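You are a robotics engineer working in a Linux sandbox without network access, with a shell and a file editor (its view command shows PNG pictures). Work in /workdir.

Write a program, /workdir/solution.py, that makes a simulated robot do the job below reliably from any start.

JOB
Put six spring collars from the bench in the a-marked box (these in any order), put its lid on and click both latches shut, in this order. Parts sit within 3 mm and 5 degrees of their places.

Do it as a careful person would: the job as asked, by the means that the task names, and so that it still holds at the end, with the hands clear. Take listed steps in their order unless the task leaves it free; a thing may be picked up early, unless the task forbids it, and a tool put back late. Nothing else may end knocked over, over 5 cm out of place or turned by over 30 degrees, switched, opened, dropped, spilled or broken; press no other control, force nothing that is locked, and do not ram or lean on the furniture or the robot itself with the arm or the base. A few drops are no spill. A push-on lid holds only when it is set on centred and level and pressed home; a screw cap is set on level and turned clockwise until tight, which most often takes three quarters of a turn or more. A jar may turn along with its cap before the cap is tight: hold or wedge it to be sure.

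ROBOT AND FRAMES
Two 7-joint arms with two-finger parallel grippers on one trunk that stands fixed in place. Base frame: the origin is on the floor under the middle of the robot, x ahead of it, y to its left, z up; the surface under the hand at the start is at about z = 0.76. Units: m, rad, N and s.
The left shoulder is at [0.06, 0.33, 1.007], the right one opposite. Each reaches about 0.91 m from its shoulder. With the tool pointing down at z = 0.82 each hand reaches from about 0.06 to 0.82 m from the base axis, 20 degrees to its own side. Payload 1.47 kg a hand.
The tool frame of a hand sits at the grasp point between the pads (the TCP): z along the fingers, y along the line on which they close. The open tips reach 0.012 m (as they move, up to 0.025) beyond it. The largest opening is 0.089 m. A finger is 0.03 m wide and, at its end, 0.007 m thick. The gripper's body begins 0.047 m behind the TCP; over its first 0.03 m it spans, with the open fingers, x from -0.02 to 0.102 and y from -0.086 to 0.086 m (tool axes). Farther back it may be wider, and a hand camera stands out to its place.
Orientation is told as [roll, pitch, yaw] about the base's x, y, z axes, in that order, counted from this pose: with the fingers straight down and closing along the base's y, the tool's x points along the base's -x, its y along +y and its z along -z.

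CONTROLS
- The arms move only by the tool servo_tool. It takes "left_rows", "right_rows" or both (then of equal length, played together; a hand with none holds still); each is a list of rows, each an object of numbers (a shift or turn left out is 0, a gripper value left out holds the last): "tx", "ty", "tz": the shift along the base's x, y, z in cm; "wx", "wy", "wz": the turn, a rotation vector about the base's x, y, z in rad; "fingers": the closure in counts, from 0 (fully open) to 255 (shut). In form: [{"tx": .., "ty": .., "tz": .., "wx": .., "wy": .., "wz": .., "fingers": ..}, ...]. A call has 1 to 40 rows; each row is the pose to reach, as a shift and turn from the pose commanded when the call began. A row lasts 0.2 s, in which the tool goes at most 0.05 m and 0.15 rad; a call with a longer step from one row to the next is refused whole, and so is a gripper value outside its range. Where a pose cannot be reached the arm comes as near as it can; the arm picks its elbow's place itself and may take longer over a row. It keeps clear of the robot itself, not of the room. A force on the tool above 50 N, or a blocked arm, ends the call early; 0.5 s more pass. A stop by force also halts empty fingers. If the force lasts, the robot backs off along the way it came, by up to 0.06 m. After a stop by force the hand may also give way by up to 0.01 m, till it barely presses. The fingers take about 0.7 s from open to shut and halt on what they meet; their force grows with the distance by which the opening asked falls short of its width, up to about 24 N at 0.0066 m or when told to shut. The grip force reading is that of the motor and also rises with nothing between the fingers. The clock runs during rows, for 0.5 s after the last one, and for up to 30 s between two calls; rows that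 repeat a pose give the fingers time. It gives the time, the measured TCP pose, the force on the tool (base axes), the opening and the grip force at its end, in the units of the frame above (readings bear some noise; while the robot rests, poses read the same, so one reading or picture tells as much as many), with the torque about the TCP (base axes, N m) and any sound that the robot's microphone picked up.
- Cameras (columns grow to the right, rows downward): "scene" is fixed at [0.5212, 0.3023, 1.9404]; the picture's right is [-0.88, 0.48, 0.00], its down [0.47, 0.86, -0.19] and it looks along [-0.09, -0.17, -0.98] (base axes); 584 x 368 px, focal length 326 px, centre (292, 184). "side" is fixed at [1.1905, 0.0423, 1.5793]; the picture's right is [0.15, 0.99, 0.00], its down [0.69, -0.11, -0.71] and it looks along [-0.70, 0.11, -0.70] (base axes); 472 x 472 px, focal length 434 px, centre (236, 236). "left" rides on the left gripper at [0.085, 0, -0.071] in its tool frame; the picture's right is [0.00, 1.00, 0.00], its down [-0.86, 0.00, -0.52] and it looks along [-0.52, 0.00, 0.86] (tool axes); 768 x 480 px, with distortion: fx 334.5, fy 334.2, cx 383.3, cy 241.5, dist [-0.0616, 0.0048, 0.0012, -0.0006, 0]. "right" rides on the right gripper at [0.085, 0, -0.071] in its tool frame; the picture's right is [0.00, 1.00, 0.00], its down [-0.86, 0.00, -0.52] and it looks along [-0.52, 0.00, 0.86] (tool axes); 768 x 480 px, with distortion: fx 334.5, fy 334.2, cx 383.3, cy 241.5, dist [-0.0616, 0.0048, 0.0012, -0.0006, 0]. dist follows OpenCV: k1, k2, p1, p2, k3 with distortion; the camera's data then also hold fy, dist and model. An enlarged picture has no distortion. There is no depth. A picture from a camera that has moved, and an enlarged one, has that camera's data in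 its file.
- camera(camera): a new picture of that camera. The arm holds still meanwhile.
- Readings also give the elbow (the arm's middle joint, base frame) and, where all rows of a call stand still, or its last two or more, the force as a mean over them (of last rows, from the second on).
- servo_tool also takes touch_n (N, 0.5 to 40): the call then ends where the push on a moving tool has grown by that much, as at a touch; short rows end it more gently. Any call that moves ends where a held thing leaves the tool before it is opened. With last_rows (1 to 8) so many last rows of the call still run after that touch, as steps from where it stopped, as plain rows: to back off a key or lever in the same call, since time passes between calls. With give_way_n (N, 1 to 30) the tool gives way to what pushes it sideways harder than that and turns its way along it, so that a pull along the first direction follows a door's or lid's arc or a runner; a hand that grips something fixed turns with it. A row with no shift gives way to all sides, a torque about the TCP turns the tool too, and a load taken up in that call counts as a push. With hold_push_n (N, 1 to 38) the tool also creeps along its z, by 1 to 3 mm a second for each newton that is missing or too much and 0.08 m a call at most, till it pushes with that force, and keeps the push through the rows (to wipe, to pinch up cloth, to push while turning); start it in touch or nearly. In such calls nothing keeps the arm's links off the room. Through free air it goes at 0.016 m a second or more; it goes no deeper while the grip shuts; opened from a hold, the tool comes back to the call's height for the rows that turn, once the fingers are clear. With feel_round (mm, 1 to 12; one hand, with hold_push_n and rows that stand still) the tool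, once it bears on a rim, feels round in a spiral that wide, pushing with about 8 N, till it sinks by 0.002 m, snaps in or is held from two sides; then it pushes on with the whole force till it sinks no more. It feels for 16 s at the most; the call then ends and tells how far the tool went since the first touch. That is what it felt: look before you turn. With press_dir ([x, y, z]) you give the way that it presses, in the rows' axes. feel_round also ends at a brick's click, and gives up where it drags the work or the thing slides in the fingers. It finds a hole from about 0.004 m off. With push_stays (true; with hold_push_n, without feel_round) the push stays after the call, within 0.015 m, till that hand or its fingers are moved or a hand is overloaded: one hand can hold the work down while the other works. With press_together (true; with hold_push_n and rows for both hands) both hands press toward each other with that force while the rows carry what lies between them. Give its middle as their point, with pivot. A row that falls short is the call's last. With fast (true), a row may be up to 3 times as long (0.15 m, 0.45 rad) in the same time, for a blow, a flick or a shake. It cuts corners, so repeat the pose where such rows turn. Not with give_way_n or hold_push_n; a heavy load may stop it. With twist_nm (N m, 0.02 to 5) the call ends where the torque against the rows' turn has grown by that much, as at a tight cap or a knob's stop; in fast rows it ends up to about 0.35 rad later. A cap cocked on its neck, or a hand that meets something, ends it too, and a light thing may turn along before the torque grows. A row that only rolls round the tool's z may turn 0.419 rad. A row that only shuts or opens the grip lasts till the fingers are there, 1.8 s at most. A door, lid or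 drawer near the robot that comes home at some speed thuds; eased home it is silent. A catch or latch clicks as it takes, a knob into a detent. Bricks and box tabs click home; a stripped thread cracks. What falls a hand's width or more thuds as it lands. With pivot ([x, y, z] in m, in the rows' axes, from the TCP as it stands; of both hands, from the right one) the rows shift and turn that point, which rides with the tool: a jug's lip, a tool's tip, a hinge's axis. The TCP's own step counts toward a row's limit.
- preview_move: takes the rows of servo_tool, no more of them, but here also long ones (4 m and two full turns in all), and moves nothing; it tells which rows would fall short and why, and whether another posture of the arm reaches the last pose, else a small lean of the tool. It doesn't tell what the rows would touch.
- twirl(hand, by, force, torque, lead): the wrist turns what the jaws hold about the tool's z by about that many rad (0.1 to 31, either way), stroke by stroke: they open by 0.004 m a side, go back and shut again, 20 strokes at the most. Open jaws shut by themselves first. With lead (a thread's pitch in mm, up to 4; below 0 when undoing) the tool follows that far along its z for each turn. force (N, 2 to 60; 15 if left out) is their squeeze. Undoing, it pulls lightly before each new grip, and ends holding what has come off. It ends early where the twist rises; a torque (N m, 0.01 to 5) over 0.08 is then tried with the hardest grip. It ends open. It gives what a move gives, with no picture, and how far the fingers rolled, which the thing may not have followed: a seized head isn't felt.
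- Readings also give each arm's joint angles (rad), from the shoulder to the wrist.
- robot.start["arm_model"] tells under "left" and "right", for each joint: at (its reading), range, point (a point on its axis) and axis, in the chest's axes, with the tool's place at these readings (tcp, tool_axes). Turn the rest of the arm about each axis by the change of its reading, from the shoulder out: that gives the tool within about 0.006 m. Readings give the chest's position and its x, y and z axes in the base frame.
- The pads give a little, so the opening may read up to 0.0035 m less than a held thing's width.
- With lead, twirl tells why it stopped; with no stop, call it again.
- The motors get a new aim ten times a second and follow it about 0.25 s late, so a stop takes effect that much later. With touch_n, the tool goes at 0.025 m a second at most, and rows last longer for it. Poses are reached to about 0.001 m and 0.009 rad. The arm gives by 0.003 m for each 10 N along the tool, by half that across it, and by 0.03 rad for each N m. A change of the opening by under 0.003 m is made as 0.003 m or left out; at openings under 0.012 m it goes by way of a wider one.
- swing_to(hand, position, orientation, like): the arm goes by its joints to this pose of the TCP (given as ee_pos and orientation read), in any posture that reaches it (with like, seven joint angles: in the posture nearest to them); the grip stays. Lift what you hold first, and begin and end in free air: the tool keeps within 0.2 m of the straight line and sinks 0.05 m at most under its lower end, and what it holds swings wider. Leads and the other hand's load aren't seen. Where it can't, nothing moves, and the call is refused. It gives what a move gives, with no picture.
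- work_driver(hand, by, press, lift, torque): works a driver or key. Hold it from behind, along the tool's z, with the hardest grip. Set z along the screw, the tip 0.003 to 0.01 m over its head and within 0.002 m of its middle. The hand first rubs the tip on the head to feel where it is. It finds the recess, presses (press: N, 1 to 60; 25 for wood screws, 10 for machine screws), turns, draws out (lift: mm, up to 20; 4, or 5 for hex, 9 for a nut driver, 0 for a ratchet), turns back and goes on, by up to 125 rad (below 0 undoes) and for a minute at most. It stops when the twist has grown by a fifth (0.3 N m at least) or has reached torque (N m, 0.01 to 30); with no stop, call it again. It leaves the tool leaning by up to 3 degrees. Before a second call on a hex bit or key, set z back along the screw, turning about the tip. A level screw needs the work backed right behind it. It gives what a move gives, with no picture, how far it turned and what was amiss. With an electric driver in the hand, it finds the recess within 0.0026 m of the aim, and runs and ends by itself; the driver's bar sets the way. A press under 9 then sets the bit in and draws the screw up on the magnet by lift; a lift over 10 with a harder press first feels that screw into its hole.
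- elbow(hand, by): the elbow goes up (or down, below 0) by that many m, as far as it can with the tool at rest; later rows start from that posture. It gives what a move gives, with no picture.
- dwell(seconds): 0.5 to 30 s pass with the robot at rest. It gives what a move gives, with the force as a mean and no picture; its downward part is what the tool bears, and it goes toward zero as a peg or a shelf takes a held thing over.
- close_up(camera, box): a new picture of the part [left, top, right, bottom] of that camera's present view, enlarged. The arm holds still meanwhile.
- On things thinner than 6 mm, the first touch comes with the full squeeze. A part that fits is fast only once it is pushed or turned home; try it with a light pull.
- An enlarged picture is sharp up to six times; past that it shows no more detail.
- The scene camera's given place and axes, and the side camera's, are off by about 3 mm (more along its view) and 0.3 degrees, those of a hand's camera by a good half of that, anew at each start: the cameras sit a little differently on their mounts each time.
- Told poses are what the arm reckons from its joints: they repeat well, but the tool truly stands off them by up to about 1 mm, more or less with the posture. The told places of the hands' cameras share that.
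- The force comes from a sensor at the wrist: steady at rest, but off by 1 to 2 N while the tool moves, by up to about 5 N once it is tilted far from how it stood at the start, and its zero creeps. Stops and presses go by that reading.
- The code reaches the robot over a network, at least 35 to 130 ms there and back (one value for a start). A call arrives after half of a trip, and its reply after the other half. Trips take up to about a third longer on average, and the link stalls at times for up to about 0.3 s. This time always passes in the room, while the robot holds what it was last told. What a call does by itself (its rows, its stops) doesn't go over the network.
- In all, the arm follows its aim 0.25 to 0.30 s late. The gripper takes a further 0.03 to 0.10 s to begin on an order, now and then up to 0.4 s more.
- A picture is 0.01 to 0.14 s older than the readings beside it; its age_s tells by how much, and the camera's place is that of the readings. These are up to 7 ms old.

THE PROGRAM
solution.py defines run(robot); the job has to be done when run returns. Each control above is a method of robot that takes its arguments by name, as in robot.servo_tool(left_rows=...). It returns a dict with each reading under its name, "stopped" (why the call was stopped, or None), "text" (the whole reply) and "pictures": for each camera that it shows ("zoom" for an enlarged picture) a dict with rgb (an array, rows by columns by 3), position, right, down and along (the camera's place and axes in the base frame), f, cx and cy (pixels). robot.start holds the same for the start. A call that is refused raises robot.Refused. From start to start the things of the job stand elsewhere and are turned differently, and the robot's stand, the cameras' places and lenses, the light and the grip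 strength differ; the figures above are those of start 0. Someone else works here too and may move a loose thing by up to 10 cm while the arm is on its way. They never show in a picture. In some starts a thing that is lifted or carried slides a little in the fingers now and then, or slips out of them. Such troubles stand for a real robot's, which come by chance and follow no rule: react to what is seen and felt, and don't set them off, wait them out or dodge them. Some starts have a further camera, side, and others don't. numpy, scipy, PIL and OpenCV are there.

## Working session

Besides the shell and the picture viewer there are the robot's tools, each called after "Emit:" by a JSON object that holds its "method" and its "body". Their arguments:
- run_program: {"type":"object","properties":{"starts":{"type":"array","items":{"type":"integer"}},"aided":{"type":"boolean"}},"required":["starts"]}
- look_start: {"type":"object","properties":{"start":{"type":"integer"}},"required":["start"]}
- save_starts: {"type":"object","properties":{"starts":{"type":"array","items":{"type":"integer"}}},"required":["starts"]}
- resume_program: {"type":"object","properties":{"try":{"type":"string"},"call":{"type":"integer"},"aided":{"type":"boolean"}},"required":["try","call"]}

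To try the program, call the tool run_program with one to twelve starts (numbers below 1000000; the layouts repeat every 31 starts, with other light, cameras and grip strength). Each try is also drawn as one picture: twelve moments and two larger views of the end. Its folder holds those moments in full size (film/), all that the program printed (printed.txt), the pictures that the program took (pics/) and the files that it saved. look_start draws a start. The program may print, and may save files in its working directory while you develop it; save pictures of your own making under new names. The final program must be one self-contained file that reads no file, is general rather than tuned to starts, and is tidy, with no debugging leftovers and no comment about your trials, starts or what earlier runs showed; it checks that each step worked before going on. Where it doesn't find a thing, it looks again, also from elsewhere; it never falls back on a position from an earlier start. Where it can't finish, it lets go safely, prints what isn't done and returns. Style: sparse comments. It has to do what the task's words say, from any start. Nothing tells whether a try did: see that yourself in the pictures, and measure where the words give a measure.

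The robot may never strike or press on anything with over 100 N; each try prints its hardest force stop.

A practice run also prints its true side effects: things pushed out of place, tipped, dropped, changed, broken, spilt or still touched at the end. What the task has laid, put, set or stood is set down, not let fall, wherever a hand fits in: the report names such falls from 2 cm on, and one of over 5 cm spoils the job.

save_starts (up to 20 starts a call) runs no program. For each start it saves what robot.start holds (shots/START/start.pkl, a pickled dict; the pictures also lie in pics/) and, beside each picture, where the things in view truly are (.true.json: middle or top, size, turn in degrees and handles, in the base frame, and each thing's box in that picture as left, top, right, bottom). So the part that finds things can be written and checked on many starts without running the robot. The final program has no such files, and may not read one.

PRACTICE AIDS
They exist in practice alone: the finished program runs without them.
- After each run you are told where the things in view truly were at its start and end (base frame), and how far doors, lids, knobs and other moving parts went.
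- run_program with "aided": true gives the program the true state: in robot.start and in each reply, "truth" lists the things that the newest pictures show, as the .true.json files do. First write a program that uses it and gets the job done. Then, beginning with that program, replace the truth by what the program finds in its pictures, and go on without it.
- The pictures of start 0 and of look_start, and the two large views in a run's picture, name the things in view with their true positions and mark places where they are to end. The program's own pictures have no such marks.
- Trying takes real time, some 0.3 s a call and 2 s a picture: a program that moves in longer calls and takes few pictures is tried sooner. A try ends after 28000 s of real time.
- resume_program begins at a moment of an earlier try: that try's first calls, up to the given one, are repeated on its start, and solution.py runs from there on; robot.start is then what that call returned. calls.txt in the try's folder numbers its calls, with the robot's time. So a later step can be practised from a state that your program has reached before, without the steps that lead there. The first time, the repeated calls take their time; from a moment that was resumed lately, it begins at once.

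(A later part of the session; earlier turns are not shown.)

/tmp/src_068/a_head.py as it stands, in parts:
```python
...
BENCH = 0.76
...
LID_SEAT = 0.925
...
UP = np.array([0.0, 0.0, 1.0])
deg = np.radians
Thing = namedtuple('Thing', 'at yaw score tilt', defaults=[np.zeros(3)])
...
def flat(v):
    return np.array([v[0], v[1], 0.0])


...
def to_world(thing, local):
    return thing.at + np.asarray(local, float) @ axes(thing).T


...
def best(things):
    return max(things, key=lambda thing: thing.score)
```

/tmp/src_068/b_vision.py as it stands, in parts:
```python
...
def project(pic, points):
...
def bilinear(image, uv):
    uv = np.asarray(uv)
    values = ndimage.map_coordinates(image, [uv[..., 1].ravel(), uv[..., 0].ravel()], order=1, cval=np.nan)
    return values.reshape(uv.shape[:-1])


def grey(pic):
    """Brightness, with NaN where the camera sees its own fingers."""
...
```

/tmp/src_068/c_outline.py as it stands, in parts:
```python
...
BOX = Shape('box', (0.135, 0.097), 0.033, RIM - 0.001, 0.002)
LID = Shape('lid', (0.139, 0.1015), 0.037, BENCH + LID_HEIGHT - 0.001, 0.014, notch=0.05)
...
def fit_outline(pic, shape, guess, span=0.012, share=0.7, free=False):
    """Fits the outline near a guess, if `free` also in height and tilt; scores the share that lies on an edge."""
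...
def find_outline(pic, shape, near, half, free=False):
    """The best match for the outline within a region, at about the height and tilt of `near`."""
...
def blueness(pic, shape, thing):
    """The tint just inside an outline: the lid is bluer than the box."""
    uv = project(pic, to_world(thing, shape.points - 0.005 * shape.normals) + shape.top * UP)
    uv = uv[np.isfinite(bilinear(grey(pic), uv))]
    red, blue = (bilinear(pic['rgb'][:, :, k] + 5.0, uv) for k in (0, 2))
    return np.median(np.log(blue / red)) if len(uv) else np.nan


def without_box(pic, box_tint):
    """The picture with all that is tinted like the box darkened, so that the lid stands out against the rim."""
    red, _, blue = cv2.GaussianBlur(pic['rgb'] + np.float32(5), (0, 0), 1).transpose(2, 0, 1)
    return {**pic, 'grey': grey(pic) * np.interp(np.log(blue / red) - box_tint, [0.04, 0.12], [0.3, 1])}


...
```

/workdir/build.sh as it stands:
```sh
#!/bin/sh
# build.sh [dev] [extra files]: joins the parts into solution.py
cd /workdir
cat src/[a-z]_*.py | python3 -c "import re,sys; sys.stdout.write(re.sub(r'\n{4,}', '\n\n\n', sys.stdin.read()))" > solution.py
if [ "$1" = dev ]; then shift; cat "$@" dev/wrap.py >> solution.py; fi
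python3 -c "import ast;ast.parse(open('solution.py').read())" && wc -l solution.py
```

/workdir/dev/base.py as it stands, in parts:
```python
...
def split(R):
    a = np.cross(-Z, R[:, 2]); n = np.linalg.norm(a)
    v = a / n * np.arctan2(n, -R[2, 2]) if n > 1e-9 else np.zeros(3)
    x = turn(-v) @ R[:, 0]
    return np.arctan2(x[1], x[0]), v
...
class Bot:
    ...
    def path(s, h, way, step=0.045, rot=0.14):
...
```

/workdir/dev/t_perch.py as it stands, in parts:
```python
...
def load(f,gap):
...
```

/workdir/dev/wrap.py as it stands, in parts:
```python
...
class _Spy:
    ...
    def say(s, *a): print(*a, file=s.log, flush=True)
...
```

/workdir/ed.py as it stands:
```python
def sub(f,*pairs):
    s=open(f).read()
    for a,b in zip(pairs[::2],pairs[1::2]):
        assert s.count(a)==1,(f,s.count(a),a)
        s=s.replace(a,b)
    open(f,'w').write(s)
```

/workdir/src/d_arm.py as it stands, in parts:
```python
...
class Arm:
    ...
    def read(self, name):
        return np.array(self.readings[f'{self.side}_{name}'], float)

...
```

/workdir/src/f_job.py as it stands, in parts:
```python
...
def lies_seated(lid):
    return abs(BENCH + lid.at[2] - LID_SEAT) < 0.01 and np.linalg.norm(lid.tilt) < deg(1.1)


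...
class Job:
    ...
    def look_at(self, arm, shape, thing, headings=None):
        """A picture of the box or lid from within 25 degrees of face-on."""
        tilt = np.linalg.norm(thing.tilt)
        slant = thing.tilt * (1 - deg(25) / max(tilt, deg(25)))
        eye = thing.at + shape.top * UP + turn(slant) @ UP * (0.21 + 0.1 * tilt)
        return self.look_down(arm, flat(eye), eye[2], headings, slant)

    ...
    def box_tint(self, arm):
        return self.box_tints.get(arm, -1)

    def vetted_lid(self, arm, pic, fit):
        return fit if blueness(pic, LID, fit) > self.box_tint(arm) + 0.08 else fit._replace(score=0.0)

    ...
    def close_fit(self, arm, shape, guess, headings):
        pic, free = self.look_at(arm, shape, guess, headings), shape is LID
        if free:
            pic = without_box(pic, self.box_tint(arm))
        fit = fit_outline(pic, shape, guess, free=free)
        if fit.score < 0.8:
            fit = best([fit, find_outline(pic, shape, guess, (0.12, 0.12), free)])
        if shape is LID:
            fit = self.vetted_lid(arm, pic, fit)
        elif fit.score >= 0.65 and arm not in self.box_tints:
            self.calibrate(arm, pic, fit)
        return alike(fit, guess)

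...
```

View /tmp/m.png

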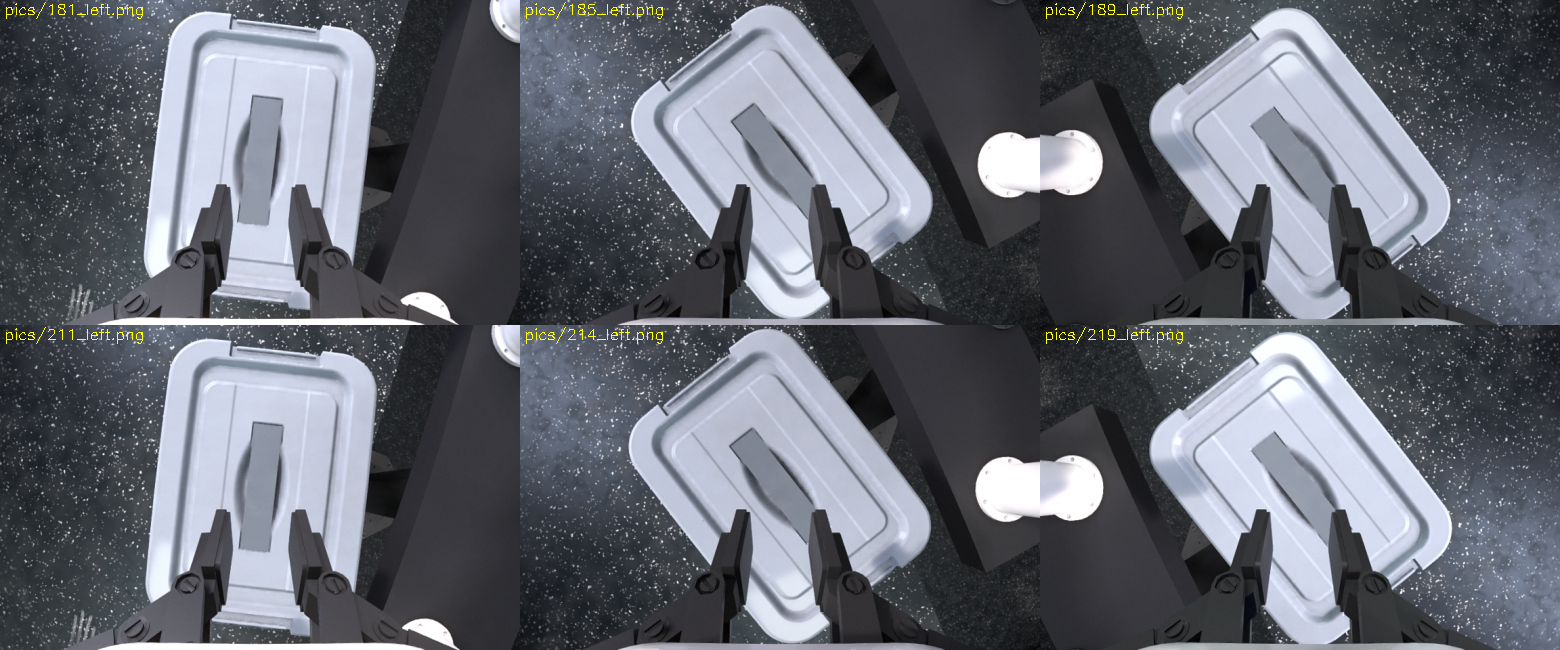

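```bash
cd /workdir && cat dev/t_perch.py | head -30; cat > dev/t_cal.py <<'EOF'
import sys; sys.path.insert(0,'dev')
from t_perch import *
d='runs/069_start244/pics/'
box=Thing(np.array([0.458,0.138,0]),deg(-77),1)
for n in ('006','155','159'):
    pic=load(d+n+'_left',0.03)
    a=fit_outline(pic,BOX,box); b=fit_outline(pic,BOX,a,free=True)
    print(n,pic['position'].round(3),'fixed %.2f'%a.score,((a.at-box.at)*1000).round(1),'free %.2f'%b.score,((b.at-box.at)*1000).round(1),np.degrees(b.tilt).round(1))
    if n=='006': ahead=b.at[2]
for n in ('155','159'):
    pic=load(d+n+'_left',0.03); pic['position']=pic['position']+ahead*np.array(pic['along'])
    a=fit_outline(pic,BOX,box); print(n,'cal fixed %.2f'%a.score,((a.at-box.at)*1000).round(1))
seated=box._replace(at=box.at+(LID_SEAT-BENCH)*UP)
for n in ('181','211','239'):
    pic=load(d+n+'_left',0.03); pic['position']=pic['position']+ahead*np.array(pic['along'])
    for p in (pic,):
        a=fit_outline(p,LID,seated,free=True); print(n,'cal lid %.2f'%a.score,((a.at-seated.at)*1000).round(1),np.degrees(a.tilt).round(2))
EOF
python dev/t_cal.py; cat src/c_outline.py
```

```text
import sys; sys.path.insert(0,'dev')
import tv, json, cv2, numpy as np
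G=tv.src(); globals().update({k:v for k,v in G.items() if not k.startswith('__')})
np.set_printoptions(precision=4,suppress=True)
def load(f,gap):
    d=json.load(open(f+'.json')); d=d.get('camera',d) if isinstance(d.get('camera'),dict) else d
    pic=dict(d); pic['rgb']=cv2.imread(f+'.png')[:,:,::-1].copy()
    for k in('position','right','down','along'): pic[k]=np.array(pic[k])
    if f.endswith(('left','right')):
        Rc=np.column_stack([pic['right'],pic['down'],pic['along']]); c,s=np.cos(CAMERA_TILT),np.sin(CAMERA_TILT)
        R=Rc@np.column_stack([[0,1,0],[-c,0,-s],[-s,0,c]]).T; p=pic['position']-R@CAMERA
        pic['fingers']=[p+x@R.T for x in hand_pieces(gap,0.002)[:10]]
    return pic
if __name__=='__main__':
  seated=Thing(np.array([0.5015,0.2645,LID_SEAT-BENCH]),deg(-149.3),1)
  for f,gap in [('054_start155/pics/217_left',0),('056_start155/pics/224_left',0),('057_start155/pics/227_left',0),('059_start155/pics/224_left',0),('059_start155/pics/227_left',0),('058_start155/pics/262_left',0),('058_start155/pics/244_left',0),
     ('054_start155/pics/209_left',.033),('054_start155/pics/213_left',.033),('054_start155/pics/226_left',0),('054_start155/pics/231_left',0),('054_start155/pics/240_left',.044),('054_start155/pics/244_left',.044)]:
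    pic=load('runs/'+f,gap)
    print(f,end=' ')
    for free in (False,True):
        fit=fit_outline(pic,LID,seated,share=0.3,free=free)
        print('| %.2f'%fit.score,(to_local(seated,fit.at)*1000).round(1),np.degrees(fit.tilt[:2]).round(1),end=' ')
    print()
006 [0.46  0.14  1.146] fixed 0.92 [-1.6  0.9  0. ] free 0.92 [-1.6  0.7 -6.2] [ 0.1  0.  -0. ]
155 [0.456 0.138 1.145] fixed 0.96 [0.2 0.4 0. ] free 0.96 [ 0.5 -0.1 -5.6] [ 0.3  0.1 -0. ]
159 [0.456 0.139 1.145] fixed 1.00 [-1.7  0.5  0. ] free 1.00 [-2.   0.7 -5.9] [-0.1 -0.2  0. ]
155 cal fixed 0.96 [0.2 0.4 0. ]
159 cal fixed 1.00 [-1.7  0.5  0. ]
181 cal lid 1.00 [-1.8 -1.5  0.9] [ 0.13  0.05 -0.  ]
211 cal lid 1.00 [-1.8 -1.3  0.7] [ 0.09  0.05 -0.  ]
239 cal lid 1.00 [-1.3 -1.5  0.6] [ 0.14  0.05 -0.  ]


# ---------------------------------------------------------------- box and lid

class Shape:
    """A rounded oblong outline; from outside, an edge shows `skirt` lower than its top."""

    def __init__(self, name, half, radius, top, skirt, notch=0.0):
        self.name, self.half, self.radius, self.top, self.skirt = name, np.array(half), radius, top, skirt
        a = np.linspace(0, 2 * np.pi, 144, endpoint=False)
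        rough = np.stack([np.cos(a), np.sin(a), 0 * a], 1) * [*half, 0]
        rough /= abs(rough[:, :2] / half).max(1, keepdims=True)
        core = np.clip(rough, [*(radius - self.half), 0], [*(self.half - radius), 0])
        normals = (rough - core) / np.linalg.norm(rough - core, axis=1, keepdims=True)
        self.outline = core + radius * normals
        keep = abs(self.outline[:, 1]) >= notch
        self.points, self.normals = self.outline[keep], normals[keep]

    def outside(self, local):
        """Signed distance from the outline, seen from above."""
        q = abs(local[..., :2]) - self.half + self.radius
        return np.linalg.norm(np.maximum(q, 0), axis=-1) + np.minimum(q.max(-1), 0) - self.radius


BOX = Shape('box', (0.135, 0.097), 0.033, RIM - 0.001, 0.002)
LID = Shape('lid', (0.139, 0.1015), 0.037, BENCH + LID_HEIGHT - 0.001, 0.014, notch=0.05)


def edge_offsets(pic, points, normals, up, span, step):
    """Where brightness falls along each normal, and by what share; NaN where it can't be seen."""
    offsets = step * np.arange(-round(span / step) - 2, round(span / step) + 3)
    lines = (points[:, None, None] + normals[:, None, None] * offsets[:, None, None]
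             + np.cross(up, normals)[:, None, None] * np.linspace(-0.003, 0.003, 5)[:, None])
    profile = np.median(bilinear(grey(pic), project(pic, lines)), axis=2)
    seen = np.isfinite(profile).all(1)
    profile = ndimage.gaussian_filter1d(np.nan_to_num(profile), 0.7, axis=1)
    fall = profile[:, :-2] - profile[:, 2:]
    top = 1 + (fall * (1 - 0.5 * (offsets[1:-1] / span) ** 2))[:, 1:-1].argmax(1)
    rows = np.arange(len(top))
    before, peak, after = (fall[rows, top + k] for k in (-1, 0, 1))
    fine = np.clip(0.5 * (after - before) / np.maximum(2 * peak - before - after, 1e-3), -0.5, 0.5)
    return np.where(seen, offsets[top + 1] + step * fine, np.nan), peak / (profile[rows, top + 1] + 10)


def robust_solve(matrix, values, scale):
    solution = np.zeros(matrix.shape[1])
    for width in (8, 4, 2, 1, 1, 1):
        weight = 1 / (1 + ((values - matrix @ solution) / (width * scale)) ** 2) ** 2
        normal = matrix.T @ (matrix * weight[:, None]) + 0.02 * np.eye(len(solution))
        solution = np.linalg.solve(normal, matrix.T @ (values * weight))
    return solution


def fit_outline(pic, shape, guess, span=0.012, share=0.7, free=False):
    """Fits the outline near a guess, if `free` also in height and tilt; scores the share that lies on an edge."""
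    step = max(0.0005, 0.7 * np.linalg.norm(guess.at + UP * shape.top - pic['position']) / pic['f'])
    unknowns = np.array([1, 1, 1, 10, 10, 10, 0.05] if free else [1, 1, 0.3 * (step < 0.001), 0, 0, 10, 0.1])
    fit, grown = guess._replace(score=0.0), 0.0
    for reach in (span,) * (1 + 2 * free) + (span / 2, 0.003, 0.003):
        centre, R = fit.at + UP * shape.top, axes(fit)
        normals, up = shape.normals @ R.T, R[:, 2]
        arms = shape.points @ R.T + grown * normals
        facing = ((pic['position'] - centre - arms) * normals).sum(1) > 0
        points = centre + arms - np.outer(shape.skirt * facing, up)
        offset, fall = edge_offsets(pic, points, normals, up, max(reach, 3 * step), step)
        seen = np.isfinite(offset)
        edge = seen & (fall > 0.05)
        if edge.sum() < 25:
            return guess._replace(score=0.0)
        rays = points - pic['position']
        apparent = normals - np.outer((rays * normals).sum(1) / (rays @ up), up)
        matrix = np.column_stack([apparent, np.cross(arms, apparent), np.ones(len(arms))])[edge]
        change = unknowns * robust_solve(matrix * unknowns, offset[edge], max(step, reach / 6))
        yaw, tilt = yaw_and_tilt(turn(change[3:6]) @ R)
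        if not free:
            change[2] = np.clip(change[2], *(guess.at[2] - fit.at[2] + np.array([-0.012, 0.012])))
        fit = Thing(fit.at + change[:3], yaw, 0.0, tilt)
        grown = np.clip(grown + change[6], -step - 0.001, step + 0.001)
    agree = abs(offset[edge] - matrix[:, :6] @ change[:6]) < 0.0005 + step
    pinned = np.linalg.eigvalsh(matrix[agree, :2].T @ matrix[agree, :2])[0]
    return fit._replace(at=fit.at if free else flat(fit.at) + guess.at[2] * UP,
                        score=min(1.0, pinned / 8) * agree.sum() / max(seen.sum(), share * len(seen)))


def find_outline(pic, shape, near, half, free=False):
    """The best match for the outline within a region, at about the height and tilt of `near`."""
    res, n = 0.004, 50
    view = TopView(pic, near.at, np.asarray(half) + 0.16, shape.top + near.at[2], res)
    if view.seen.mean() < 0.03:
        return near._replace(score=0.0)
    level = np.log(cv2.medianBlur(np.nan_to_num(view.image).astype(np.float32), 3) + 20)
    slopes = [np.nan_to_num(np.where(ndimage.binary_erosion(view.seen, iterations=2), g, 0))
              for g in np.gradient(level)[::-1]]
    gain = 1 / (np.hypot(*slopes) + 0.08)
    slopes = [cv2.GaussianBlur((g * gain).astype(np.float32), (0, 0), 1.2 + free) for g in slopes]
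    centre, yaws, scores = near.at + shape.top * UP, deg(np.arange(0, 180, 4)), []
    for yaw in yaws:
        R = axes(near._replace(yaw=yaw))
        cells = view.cell(centre + shape.points @ R.T) - view.cell(centre)
        cols, rows = np.clip(np.round(cells), -n, n).astype(int).T + n
        scores.append(0)
        for slope, part in zip(slopes, (shape.normals @ R.T).T):
            kernel = np.zeros((2 * n + 1, 2 * n + 1), np.float32)
            np.add.at(kernel, (rows, cols), -part / len(part))
            scores[-1] += cv2.filter2D(slope, -1, kernel, borderType=cv2.BORDER_CONSTANT)
    scores = np.array(scores)
    guesses = [near._replace(at=view.points[row, col] - shape.top * UP, yaw=yaws[scores[:, row, col].argmax()])
               for row, col in peaks(scores.max(0), 5, 6, 0.04)]
    fits = [fit_outline(pic, shape, guess, 0.012 * (1 + free), free=free) for guess in guesses]
    return best([near._replace(score=0.0), *fits])


def blueness(pic, shape, thing):
    """The tint just inside an outline: the lid is bluer than the box."""
    uv = project(pic, to_world(thing, shape.points - 0.005 * shape.normals) + shape.top * UP)
    uv = uv[np.isfinite(bilinear(grey(pic), uv))]
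    red, blue = (bilinear(pic['rgb'][:, :, k] + 5.0, uv) for k in (0, 2))
    return np.median(np.log(blue / red)) if len(uv) else np.nan


def without_box(pic, box_tint):
    """The picture with all that is tinted like the box darkened, so that the lid stands out against the rim."""
    red, _, blue = cv2.GaussianBlur(pic['rgb'] + np.float32(5), (0, 0), 1).transpose(2, 0, 1)
    return {**pic, 'grey': grey(pic) * np.interp(np.log(blue / red) - box_tint, [0.04, 0.12], [0.3, 1])}


def blocked_ground(pics):
    """Bench cells under the tall blue block: those whose whole column looks blue from everywhere."""
    cells = np.stack(np.meshgrid(np.arange(0.2, 1.05, 0.015), np.arange(-0.9, 0.9, 0.015), 0), -1).reshape(-1, 3)
    blue_votes, other_votes = np.zeros((2, len(cells)))
    for pic in pics:
        red, green, blue = cv2.GaussianBlur(pic['rgb'], (0, 0), 1.5).astype(np.float32).transpose(2, 0, 1)
        patches, _ = cv2.findContours(((blue > 1.6 * red + 15) & (blue > 1.25 * green + 10)).astype(np.uint8),
                                      cv2.RETR_EXTERNAL, cv2.CHAIN_APPROX_SIMPLE)
        mask = np.zeros(red.shape, np.float32)
        for patch in patches:
            if cv2.contourArea(patch) > 300:
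                cv2.fillConvexPoly(mask, cv2.convexHull(patch), 1)
        mask[np.isnan(grey(pic)) | ((mask == 0) & (red > 95))] = np.nan
        for z in (0.78, 0.87, 0.96):
            seen = bilinear(mask, project(pic, cells + z * UP))
            blue_votes += seen > 0.5
            other_votes += seen < 0.5
    return cells[(blue_votes >= 2) & (other_votes <= 0.25 * blue_votes)]
```

```bash
cd /workdir && cat >> dev/t_cal.py <<'EOF'
pic=load(d+'006_left',0.03); tint=blueness(pic,BOX,fit_outline(pic,BOX,box)); print('tint',tint)
ims=[]
for n in ('146','181','185','189','211','214','219','239','242','247','259','263'):
    pic=load(d+n+'_left',0.03); pic['position']=pic['position']+ahead*np.array(pic['along'])
    p=without_box(pic,tint)
    a=fit_outline(p,LID,seated,free=True); print(n,'masked lid %.2f'%a.score,((a.at-seated.at)*1000).round(1),np.degrees(a.tilt).round(2),blueness(pic,LID,a))
    if n in ('181','211','239'): ims.append(np.nan_to_num(p['grey']).astype(np.uint8))
cv2.imwrite('/tmp/m.png',cv2.resize(np.hstack(ims),None,fx=0.66,fy=0.66))
EOF
python dev/t_cal.py | tail -13; cat dev/t_tint.py | head -40
```

```text
tint -0.0077121294812189795
146 masked lid 0.00 [0. 0. 0.] [0. 0. 0.] nan
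181 masked lid 0.94 [-0.4  0.5  0.9] [-0.32  2.08  0.  ] 0.11559717843315767
185 masked lid 1.00 [-1.9 -0.7  0.8] [ 0.14 -0.1   0.  ] 0.11458863679630081
189 masked lid 1.00 [-0.3 -0.8  0.8] [ 0.19 -0.05  0.  ] 0.11357446186108575
211 masked lid 0.99 [-1.9 -1.5  0.5] [ 0.14 -0.2   0.  ] 0.114432078006779
214 masked lid 1.00 [-2.1 -0.4  0.7] [ 0.05  0.   -0.  ] 0.11486534757189319
219 masked lid 0.91 [-0.4 -0.5 -0.2] [ 0.05 -0.2   0.  ] 0.11361448646733531
239 masked lid 1.00 [-1.4 -1.6  0.8] [ 0.17 -0.06  0.  ] 0.11419009059639004
242 masked lid 1.00 [-1.5 -0.7  0.8] [ 0.08 -0.04  0.  ] 0.11469282746251398
247 masked lid 0.92 [ 0.2 -0.7  0.3] [ 0.07 -0.22  0.  ] 0.11325950205711935
259 masked lid 1.00 [-0.7 -1.5  1. ] [ 0.07 -0.06  0.  ] 0.11494969021511417
263 masked lid 0.96 [-0.6 -0.  -1.5] [ 0.19 -0.53  0.  ] 0.11367383758623811
import sys, pickle, json, glob; sys.path.insert(0,'/workdir')
from solution import *
import solution as S
def tint(pic, shape, fit):
    pts = to_world(fit._replace(at=fit.at + shape.top*UP), shape.points - 0.005*shape.normals)
    uv = project(pic, pts)
    ok = np.isfinite(bilinear(grey(pic), uv))
    if ok.sum() < 20: return None
    r, b = (bilinear(pic['rgb'][:,:,k].astype(np.float32), uv[ok]) for k in (0,2))
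    return np.median(np.log((b+5)/(r+5))), np.median(r+b)/2
res = {}
for s in range(40):
    st = pickle.load(open(f'shots/{s}/start.pkl','rb'))
    for cam, pic in st['pictures'].items():
        pic = dict(pic)
        tr = json.load(open(glob.glob(f'shots/{s}/pics/*_{cam}.true.json')[0]))
        tr = tr if isinstance(tr, list) else tr.get('things', tr)
        for t in tr:
            if t['name'] in ('A-marked box','A-marked box lid') and 'centre' in t:
                shape = LID if 'lid' in t['name'] else BOX
                f = fit_outline(pic, shape, Thing(flat(t['centre']), deg(t['yaw']), 1))
                if f.score < 0.6:
                    f = fit_outline(pic, shape, Thing(flat(t['centre']), deg(t['yaw']+90), 1))
                if f.score > 0.6:
                    v = tint(pic, shape, f)
                    if v: res.setdefault((shape.name, cam), []).append(v)
for k, v in sorted(res.items()):
    v = np.array(v); print(k, len(v), np.round(np.percentile(v[:,0],[0,10,50,90,100]),2), np.round(np.percentile(v[:,1],[0,50,100])))
```

View /tmp/m.png

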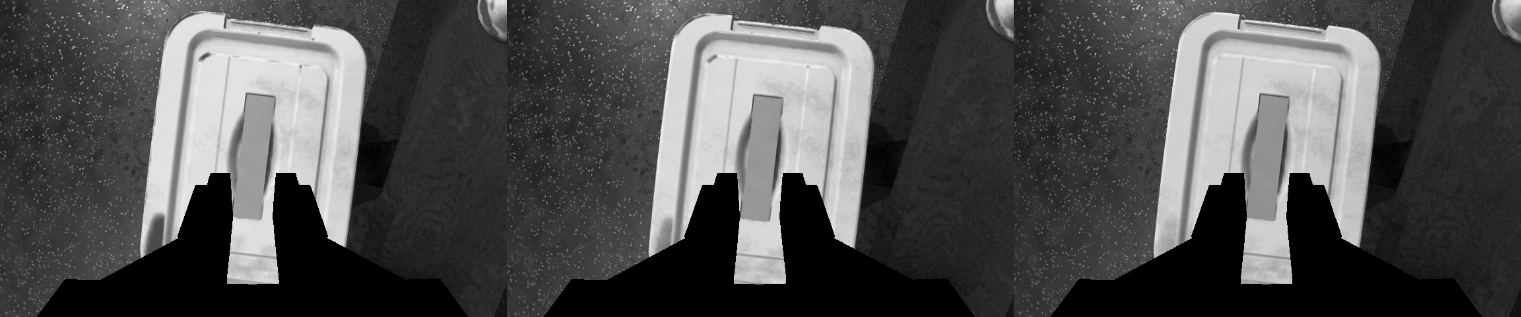

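```bash
cd /workdir && cat > dev/t_diff.py <<'EOF'
import sys; sys.path.insert(0,'dev')
from t_perch import *
import glob
from multiprocessing import Pool
def tops(d):
    fs=[f[:-4] for f in sorted(glob.glob(d+'/pics/*_left.png')) if not f.endswith('000_left.png')]
    out=[]
    for f in fs:
        j=json.load(open(f+'.json')); j=j.get('camera',j) if isinstance(j.get('camera'),dict) else j
        if j['along'][2]<-0.99 and 1.13<j['position'][2]<1.17: out.append(f)
    return out
def one(d):
    fs=tops(d)
    if len(fs)<8: return None
    pic=load(fs[0],0.088); box=find_outline(pic,BOX,Thing(flat(pic['position']),0,0),(0.08,0.08))
    if box.score<0.65: return None
    tint=blueness(pic,BOX,box); seated=box._replace(at=box.at+(LID_SEAT-BENCH)*UP)
    res=[]
    for f in fs[-10:]:
        p=load(f,0.044); a=fit_outline(p,LID,seated,free=True)
        if a.score>0.8 and abs(a.at[2]-seated.at[2])<0.01:
            m=fit_outline(without_box(p,tint),LID,seated,free=True)
            uv=project(p,to_world(a,LID.points-0.005*LID.normals)+LID.top*UP); uv=uv[np.isfinite(bilinear(grey(p),uv))]
            res.append((blueness(p,LID,a)-tint,np.median(bilinear(p['rgb'][:,:,2]+0.,uv)),np.degrees(np.linalg.norm(a.tilt)),np.degrees(np.linalg.norm(m.tilt))))
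    if not res: return None
    r=np.array(res)
    return (r[:,0].min(),'%s box %.2f diff %.2f blue %3.0f tilt plain %.1f masked %.1f'%(d[5:],tint,r[:,0].min(),r[:,1].max(),r[:,2].max(),r[:,3].max()))
ds=[d for k in ('038','039','041','042','054','062','068','069') for d in sorted(glob.glob(f'runs/{k}_*'))]
with Pool(6) as p: r=sorted(filter(None,p.map(one,ds)))
print(len(r)); print('\n'.join(x[1] for x in r[:14])); print(np.percentile([x[0] for x in r],[0,10,50,90,100]))
print('\n'.join(x[1] for x in r[14:] if float(x[1].split()[-1])>0.7))
EOF
python dev/t_diff.py
```

```text
76
054_start156 box -0.07 diff -0.01 blue 234 tilt plain 0.9 masked 6.1
054_start167 box 0.01 diff -0.01 blue 253 tilt plain 0.9 masked 10.5
041_start50 box -0.09 diff -0.01 blue 172 tilt plain 1.6 masked 7.3
041_start29 box -0.02 diff -0.00 blue 219 tilt plain 1.2 masked 10.4
054_start166 box 0.03 diff -0.00 blue 232 tilt plain 1.1 masked 1.2
039_start50 box -0.09 diff -0.00 blue 182 tilt plain 1.6 masked 8.8
039_start4 box 0.07 diff -0.00 blue 220 tilt plain 0.3 masked 0.3
038_start11 box -0.09 diff -0.00 blue 189 tilt plain 0.8 masked 0.9
041_start28 box -0.18 diff -0.00 blue 178 tilt plain 0.7 masked 8.0
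054_start174 box -0.16 diff -0.00 blue 180 tilt plain 0.9 masked 0.9
054_start160 box -0.06 diff -0.00 blue 186 tilt plain 6.0 masked 7.6
041_start22 box 0.10 diff -0.00 blue 237 tilt plain 1.0 masked 1.7
068_start215 box -0.05 diff -0.00 blue 199 tilt plain 1.1 masked 9.1
038_start12 box -0.13 diff -0.00 blue 199 tilt plain 1.1 masked 9.9
[-0.0144 -0.0021  0.1919  0.2083  0.2255]
041_start26 box 0.04 diff 0.00 blue 213 tilt plain 1.3 masked 3.4
054_start168 box 0.01 diff 0.00 blue 195 tilt plain 0.9 masked 2.4
042_start134 box 0.05 diff 0.00 blue 229 tilt plain 0.3 masked 1.1
062_start215 box -0.05 diff 0.01 blue 199 tilt plain 1.0 masked 10.4
039_start52 box -0.07 diff 0.02 blue 198 tilt plain 1.0 masked 0.9
041_start0 box -0.16 diff 0.03 blue 194 tilt plain 1.1 masked 1.1
069_start244 box -0.01 diff 0.12 blue 252 tilt plain 0.2 masked 1.9
054_start155 box -0.15 diff 0.15 blue 190 tilt plain 2.2 masked 2.2
```

```bash
cd /workdir && sed -i 's/fs\[-10:\]/fs[-3:]/' dev/t_diff.py && python dev/t_diff.py
```

```text
72
062_start215 box -0.05 diff 0.01 blue 198 tilt plain 1.0 masked 8.2
054_start156 box -0.07 diff 0.07 blue 188 tilt plain 0.2 masked 0.1
062_start214 box -0.19 diff 0.11 blue 197 tilt plain 0.2 masked 0.2
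062_start210 box -0.12 diff 0.11 blue 202 tilt plain 0.2 masked 0.2
069_start244 box -0.01 diff 0.12 blue 231 tilt plain 0.2 masked 1.9
039_start45 box -0.00 diff 0.13 blue 211 tilt plain 0.2 masked 0.2
054_start155 box -0.15 diff 0.15 blue 189 tilt plain 2.2 masked 2.2
038_start7 box -0.05 diff 0.15 blue 224 tilt plain 0.2 masked 0.3
054_start167 box 0.01 diff 0.17 blue 209 tilt plain 0.2 masked 0.2
069_start219 box -0.10 diff 0.18 blue 190 tilt plain 0.1 masked 0.1
039_start34 box -0.19 diff 0.18 blue 169 tilt plain 0.2 masked 0.2
041_start29 box -0.02 diff 0.19 blue 182 tilt plain 0.2 masked 0.2
042_start138 box -0.10 diff 0.19 blue 202 tilt plain 0.3 masked 0.3
062_start209 box -0.11 diff 0.19 blue 157 tilt plain 0.4 masked 0.4
[0.0064 0.153  0.1977 0.2098 0.2255]
```

```bash
cd /workdir && cat > dev/t_diff2.py <<'EOF'
import sys; sys.path.insert(0,'dev')
exec(open('dev/t_diff.py').read().split('def one')[0])
ims=[]
for d in ('054_start156','062_start214','062_start210','039_start45','069_start244'):
    fs=tops('runs/'+d)
    pic=load(fs[0],0.088); box=find_outline(pic,BOX,Thing(flat(pic['position']),0,0),(0.08,0.08))
    tint=blueness(pic,BOX,box); seated=box._replace(at=box.at+(LID_SEAT-BENCH)*UP)
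    out=[]
    for f in fs[-8:]:
        p=load(f,0.044); a=fit_outline(p,LID,seated,free=True); out.append((round(float(blueness(p,LID,a)-tint),2),f))
    print(d,[o[0] for o in out]); ims.append((pic['rgb'],load(min(out[-3:])[1],0.04)['rgb']))
cv2.imwrite('/tmp/m.png',cv2.resize(np.hstack([np.vstack(i) for i in ims]),None,fx=0.42,fy=0.42)[:,:,::-1])
EOF
python dev/t_diff2.py
```

```text
054_start156 [-0.01, 0.01, 0.01, 0.15, 0.09, 0.12, 0.07, 0.13]
062_start214 [0.02, 0.12, 0.11, 0.12, 0.11, 0.12, 0.11, 0.12]
062_start210 [0.14, 0.11, 0.15, 0.11, 0.11, 0.14, 0.11, 0.14]
039_start45 [0.13, 0.14, 0.13, 0.14, 0.13, 0.14, 0.14, 0.13]
069_start244 [0.12, 0.12, 0.12, 0.12, 0.12, 0.12, 0.12, 0.12]
```

View /tmp/m.png

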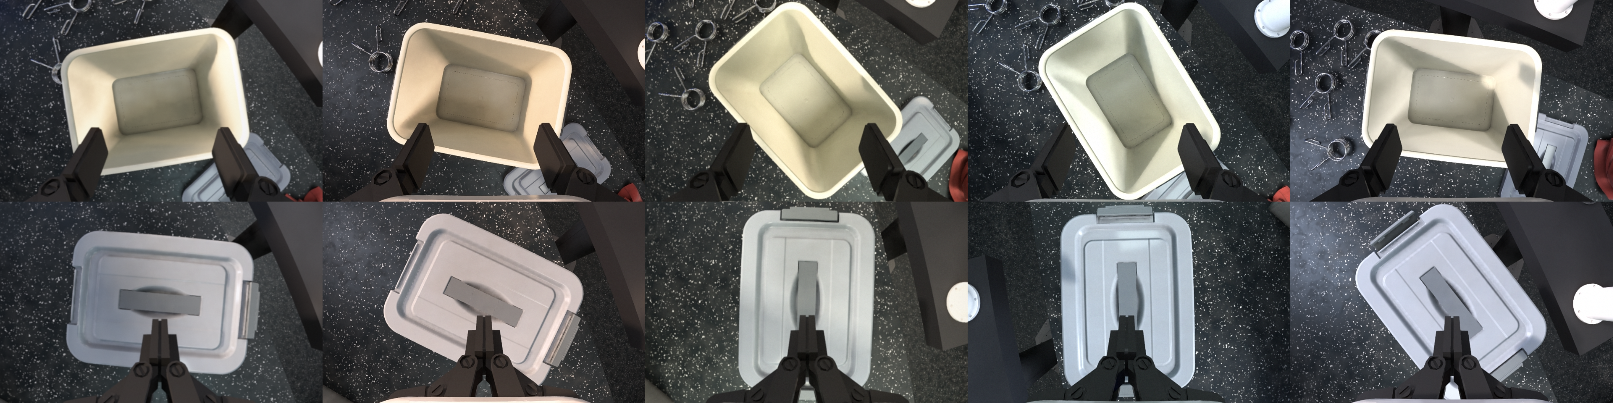

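```bash
cd /workdir && python - <<'EOF'
from ed import sub
sub('src/f_job.py', '''        pic, free = self.look_at(arm, shape, guess, headings), shape is LID
        if free:
            pic = without_box(pic, self.box_tint(arm))
        fit = fit_outline(pic, shape, guess, free=free)
        if fit.score < 0.8:
            fit = best([fit, find_outline(pic, shape, guess, (0.12, 0.12), free)])
        if shape is LID:
            fit = self.vetted_lid(arm, pic, fit)
''', '''        pic, is_lid = self.look_at(arm, shape, guess, headings), shape is LID
        masked = without_box(pic, self.box_tint(arm)) if is_lid else pic
        fit = fit_outline(masked, shape, guess, free=is_lid)
        if fit.score < 0.8:
            fit = best([fit, find_outline(masked, shape, guess, (0.12, 0.12), is_lid)])
        if is_lid:
            # Glare on the lid is masked like the box, so the plain picture gets its say.
            fit = best([self.vetted_lid(arm, pic, lid) for lid in (fit_outline(pic, LID, fit, 0.006, free=True), fit)])
''', 'self.box_tint(arm) + 0.08', 'self.box_tint(arm) + 0.05')
EOF
./build.sh; cat > dev/t_both.py <<'EOF'
import sys; sys.path.insert(0,'dev')
exec(open('dev/t_diff.py').read().split('def one')[0])
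def one(d):
    fs=tops(d)
    if len(fs)<8: return []
    pic=load(fs[0],0.088); box=find_outline(pic,BOX,Thing(flat(pic['position']),0,0),(0.08,0.08))
    if box.score<0.65: return []
    tint=blueness(pic,BOX,box); out=[]
    ahead=fit_outline(pic,BOX,box,free=True).at[2]
    for f in fs[-14:]:
        p=load(f,0.033); p['position']=p['position']+ahead*p['along']
        seated=box._replace(at=flat(p['position'])+(LID_SEAT-BENCH)*UP)
        m=fit_outline(without_box(p,tint),LID,seated,free=True); a=fit_outline(p,LID,m,0.006,free=True)
        ok=[x if blueness(p,LID,x)>tint+0.05 else x._replace(score=0.) for x in (a,m)]
        n=best(ok); o=m if blueness(p,LID,m)>tint+0.08 else m._replace(score=0.)
        v=lambda x: 'none' if x.score<0.65 else 'seated' if lies_seated(x) else 'off'
        out.append((v(o),v(n),'%s old %.2f z %.1f tilt %.1f new %.2f z %.1f tilt %.1f tint %.2f'%(f[5:],m.score,1000*(m.at[2]-seated.at[2]),np.degrees(np.linalg.norm(m.tilt)),n.score,1000*(n.at[2]-seated.at[2]),np.degrees(np.linalg.norm(n.tilt)),blueness(p,LID,n)-tint)))
    return out
ds=[d for k in ('039','041','042','054','062','068','069') for d in sorted(glob.glob(f'runs/{k}_*'))]
with Pool(6) as p: r=sum(p.map(one,ds),[])
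from collections import Counter
print(Counter(x[:2] for x in r))
for x in r:
    if x[0]!=x[1] or x[1]=='off': print(*x)
EOF
python dev/t_both.py; sed -n '121,128p' runs/069_start230/calls.txt; python mg.py /tmp/m.png 3 520 runs/069_start230/pics/{123_right,127_scene,131_right}.png
```

```text
1557 solution.py
Counter({('seated', 'seated'): 636, ('none', 'none'): 208, ('off', 'off'): 19, ('none', 'off'): 3, ('none', 'seated'): 3, ('off', 'seated'): 1})
off off 041_start24/pics/207_left old 1.00 z 11.5 tilt 2.1 new 1.00 z 11.5 tilt 2.1 tint 0.21
off off 041_start24/pics/211_left old 1.00 z 11.3 tilt 2.3 new 1.00 z 11.3 tilt 2.3 tint 0.21
none off 041_start5/pics/270_left old 0.23 z 3.0 tilt 6.7 new 0.79 z 6.7 tilt 6.4 tint 0.20
off seated 042_start138/pics/182_left old 0.94 z -14.4 tilt 1.0 new 1.00 z -9.9 tilt 0.1 tint 0.08
off off 054_start155/pics/226_left old 0.95 z 5.3 tilt 1.9 new 0.95 z 5.2 tilt 1.9 tint 0.15
off off 054_start155/pics/231_left old 0.95 z 5.4 tilt 2.2 new 0.95 z 5.4 tilt 2.2 tint 0.15
off off 054_start155/pics/240_left old 0.95 z 5.3 tilt 2.3 new 0.97 z 5.1 tilt 2.2 tint 0.15
off off 054_start155/pics/244_left old 0.99 z 5.2 tilt 1.9 new 0.99 z 5.2 tilt 1.9 tint 0.15
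off off 054_start155/pics/258_left old 0.98 z 5.3 tilt 2.0 new 0.98 z 5.2 tilt 2.0 tint 0.15
off off 054_start155/pics/263_left old 0.94 z 5.3 tilt 2.2 new 0.94 z 5.3 tilt 2.2 tint 0.15
off off 054_start155/pics/272_left old 0.95 z 5.3 tilt 2.2 new 0.95 z 5.2 tilt 2.2 tint 0.15
off off 054_start155/pics/276_left old 0.98 z 5.4 tilt 1.9 new 0.98 z 5.4 tilt 1.9 tint 0.15
off off 054_start155/pics/288_left old 0.95 z 5.0 tilt 1.9 new 0.95 z 5.0 tilt 1.9 tint 0.15
off off 054_start155/pics/293_left old 0.94 z 5.0 tilt 2.2 new 0.94 z 5.1 tilt 2.3 tint 0.15
off off 054_start155/pics/302_left old 0.97 z 5.4 tilt 2.2 new 0.97 z 5.3 tilt 2.2 tint 0.15
off off 054_start155/pics/306_left old 0.98 z 5.2 tilt 1.9 new 0.98 z 5.3 tilt 1.9 tint 0.15
off off 054_start155/pics/319_left old 0.98 z 5.2 tilt 1.9 new 0.98 z 5.2 tilt 1.9 tint 0.15
off off 054_start155/pics/323_left old 0.94 z 5.1 tilt 2.2 new 0.94 z 5.1 tilt 2.2 tint 0.15
none seated 054_start156/pics/230_left old 0.91 z -0.5 tilt 0.1 new 0.91 z -0.5 tilt 0.1 tint 0.08
off off 054_start174/pics/206_left old 0.94 z 10.9 tilt 3.8 new 0.94 z 10.9 tilt 3.8 tint 0.20
off off 054_start174/pics/210_left old 0.97 z 10.4 tilt 3.9 new 0.97 z 10.4 tilt 3.9 tint 0.21
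none seated 062_start189/pics/184_left old 0.90 z -13.3 tilt 0.4 new 1.00 z -9.4 tilt 0.1 tint 0.07
none seated 062_start204/pics/232_left old 0.88 z -7.1 tilt 0.8 new 0.94 z -7.5 tilt 1.1 tint 0.06
off off 062_start209/pics/237_left old 0.99 z 6.5 tilt 3.7 new 0.99 z 6.6 tilt 3.7 tint 0.19
none off 062_start210/pics/200_left old 0.97 z -10.7 tilt 1.1 new 1.00 z -10.1 tilt 0.3 tint 0.07
none off 062_start214/pics/214_left old 0.86 z -7.7 tilt 8.0 new 0.86 z -7.7 tilt 8.0 tint 0.07
121 193.2 s preview_move
122 196.8 s servo_tool
123 196.8 s camera
124 198.2 s servo_tool
125 200.2 s servo_tool
126 201.2 s servo_tool
127 202.5 s servo_tool
128 202.5 s camera
```

View /tmp/m.png

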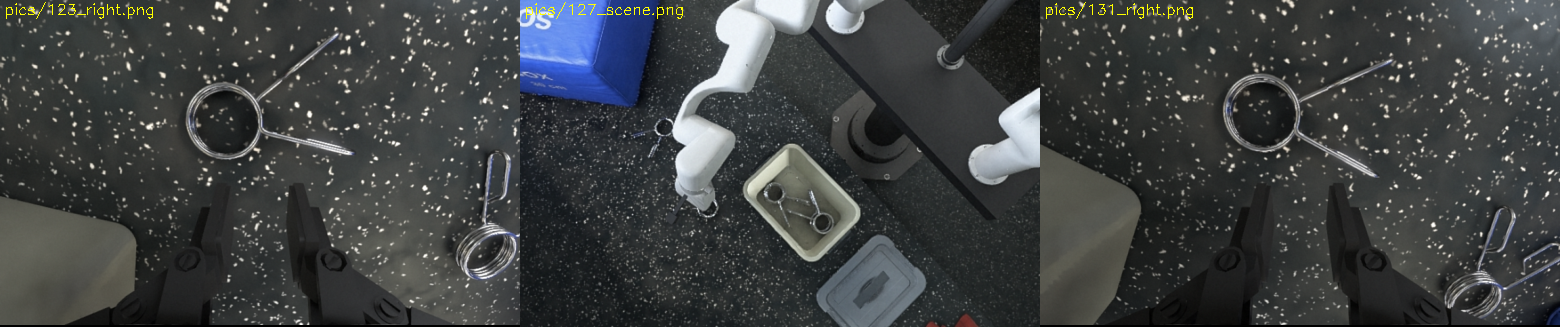

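```bash
cd /workdir && cat > dev/t_inner.py <<'EOF'
import sys; sys.path.insert(0,'dev')
exec(open('dev/t_diff.py').read().split('def one')[0])
def tint_at(pic, shape, thing, inset):
    uv = project(pic, to_world(thing, shape.points - inset * shape.normals) + shape.top * UP)
    uv = uv[np.isfinite(bilinear(grey(pic), uv))]
    red, blue = (bilinear(pic['rgb'][:, :, k] + 5.0, uv) for k in (0, 2))
    return np.median(np.log(blue / red)) if len(uv) else np.nan
def one(d):
    fs=tops(d)
    if len(fs)<8: return []
    pic=load(fs[0],0.088); box=find_outline(pic,BOX,Thing(flat(pic['position']),0,0),(0.08,0.08))
    if box.score<0.65: return []
    tint=blueness(pic,BOX,box); out=[]
    ahead=fit_outline(pic,BOX,box,free=True).at[2]
    for f in fs[1:]:
        p=load(f,0.033); p['position']=p['position']+ahead*p['along']
        seated=box._replace(at=flat(p['position'])+(LID_SEAT-BENCH)*UP)
        a=fit_outline(p,LID,seated,free=True)
        if a.score>0.8 and np.linalg.norm(a.tilt)<deg(1.5):
            out.append((f[5:],1000*(a.at[2]-seated.at[2]),*[tint_at(p,LID,a,i)-tint for i in (0.005,0.02,0.03,0.036)]))
    return out
ds=[d for k in ('039','041','042','054','062','068','069') for d in sorted(glob.glob(f'runs/{k}_*'))]
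with Pool(6) as p: r=sum(p.map(one,ds),[])
v=np.array([x[1:] for x in r])
print(np.histogram(v[:,0],np.arange(-14,7,1.0)))
for name,m in (('box',v[:,0]<-4.5),('lid',v[:,0]>-3)):
    print(name,m.sum()); print(np.percentile(v[m],[0,1,5,50,95,99,100],axis=0).round(2).T)
EOF
python dev/t_inner.py
```

```text
(array([  0,   0,   1,  26,  31,  17,  73,  83,   7,   0,   0,   1,  32,
        45, 340, 234,   2,   0,   0,   0]), array([-14., -13., -12., -11., -10.,  -9.,  -8.,  -7.,  -6.,  -5.,  -4.,
        -3.,  -2.,  -1.,   0.,   1.,   2.,   3.,   4.,   5.,   6.]))
box 238
[[-11.18 -10.61 -10.44  -7.16  -6.23  -5.8   -5.58]
 [ -0.08  -0.03  -0.01   0.     0.03   0.07   0.09]
 [ -0.13  -0.09  -0.06  -0.03  -0.     0.     0.01]
 [ -0.13  -0.11  -0.08  -0.04  -0.01  -0.    -0.  ]
 [ -0.14  -0.12  -0.08  -0.05  -0.01  -0.01  -0.01]]
lid 654
[[-2.01 -1.74 -1.    0.82  1.66  1.91  2.11]
 [ 0.08  0.11  0.12  0.2   0.22  0.23  0.24]
 [ 0.07  0.11  0.12  0.21  0.22  0.24  0.24]
 [ 0.11  0.11  0.15  0.22  0.24  0.25  0.26]
 [ 0.08  0.12  0.12  0.21  0.23  0.24  0.25]]
```

```bash
cd /workdir && python - <<'EOF'
from ed import sub
sub('src/c_outline.py', '''def blueness(pic, shape, thing):
    """The tint just inside an outline: the lid is bluer than the box."""
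    uv = project(pic, to_world(thing, shape.points - 0.005 * shape.normals) + shape.top * UP)''',
'''def blueness(pic, shape, thing, inset=0.005):
    """The tint inside an outline: the lid is bluer than the box's rim, and the box's walls are less so."""
    uv = project(pic, to_world(thing, shape.points - inset * shape.normals) + shape.top * UP)''')
sub('src/f_job.py', 'blueness(pic, LID, fit) > self', 'blueness(pic, LID, fit, 0.03) > self')
EOF
./build.sh; sed -i 's/ok=\[x if blueness(p,LID,x)>/ok=[x if blueness(p,LID,x,0.03)>/' dev/t_both.py; python dev/t_both.py | grep -v "off off"; cat dev/t_fall.py | head -50
```

```text
1557 solution.py
Counter({('seated', 'seated'): 636, ('none', 'none'): 212, ('off', 'off'): 19, ('none', 'off'): 1, ('off', 'none'): 1, ('none', 'seated'): 1})
none off 041_start5/pics/270_left old 0.23 z 3.0 tilt 6.7 new 0.79 z 6.7 tilt 6.4 tint 0.20
off none 042_start138/pics/182_left old 0.94 z -14.4 tilt 1.0 new 0.00 z -9.9 tilt 0.1 tint 0.08
none seated 054_start156/pics/230_left old 0.91 z -0.5 tilt 0.1 new 0.91 z -0.5 tilt 0.1 tint 0.08
import sys; sys.path.insert(0,'dev')
from tv import *
G=src(); globals().update(G)
np.set_printoptions(precision=3, suppress=True)
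d=sys.argv[1]; bx,by,byaw,side=map(float,sys.argv[2].split(','))
job=Job.__new__(Job); job.room=Room(np.zeros((0,3))); box=job.room.box=Thing(np.array([bx,by,0]),deg(byaw),1); side=deg(side)
walls = sorted(box.yaw + deg(np.arange(0, 360, 45)), key=lambda wall: abs(wrap(wall - side)))[:4]
rests = [Thing(box.at + 0.17 * UP, 0, 0), Thing(box.at + 0.28 * unit(side), 0, 0)]+[job.leaning_lid(wall, tilt) for wall in walls for tilt in deg([45, 25])]
for n in sys.argv[3:]:
    pic=shot(G,f'{d}/v{n}.pkl')[0]; print(n,pic['position'])
    for r in rests:
        f=find_outline(pic,LID,r,(0.1,0.1),free=True)
        print(f.at+LID.top*UP,np.degrees(f.yaw).round(),np.degrees(f.tilt).round(),round(f.score,2),round(blueness(pic,LID,f),2))
```

```bash
cd /workdir && ./build.sh && awk 'length>120' solution.py; python - <<'EOF'
import ast,re
s=open('solution.py').read(); t=ast.parse(s)
defs=[n.name for n in ast.walk(t) if isinstance(n,(ast.FunctionDef,ast.ClassDef))]
defs+=[x.id for n in t.body if isinstance(n,ast.Assign) for tt in n.targets for x in ast.walk(tt) if isinstance(x,ast.Name)]
print('unused:',[d for d in set(defs) if len(re.findall(r'\b'+d+r'\b',s))<2])
print([l.strip() for l in s.split('\n') if 'print(' in l or 'open(' in l or l.strip().startswith('# ') and '----' not in l])
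EOF
cp solution.py /tmp/solution_073.py; rm -rf /tmp/src_073; cp -r src /tmp/src_073
```

```text
1557 solution.py
unused: []
["print(f'{hitch}; trying again')", '# Glare on the lid is masked like the box, so the plain picture gets its say.', "print('A hand could not be parked.')", "print('Not done: ' + '; '.join(missing) + '.' if missing else 'Done.')"]
```

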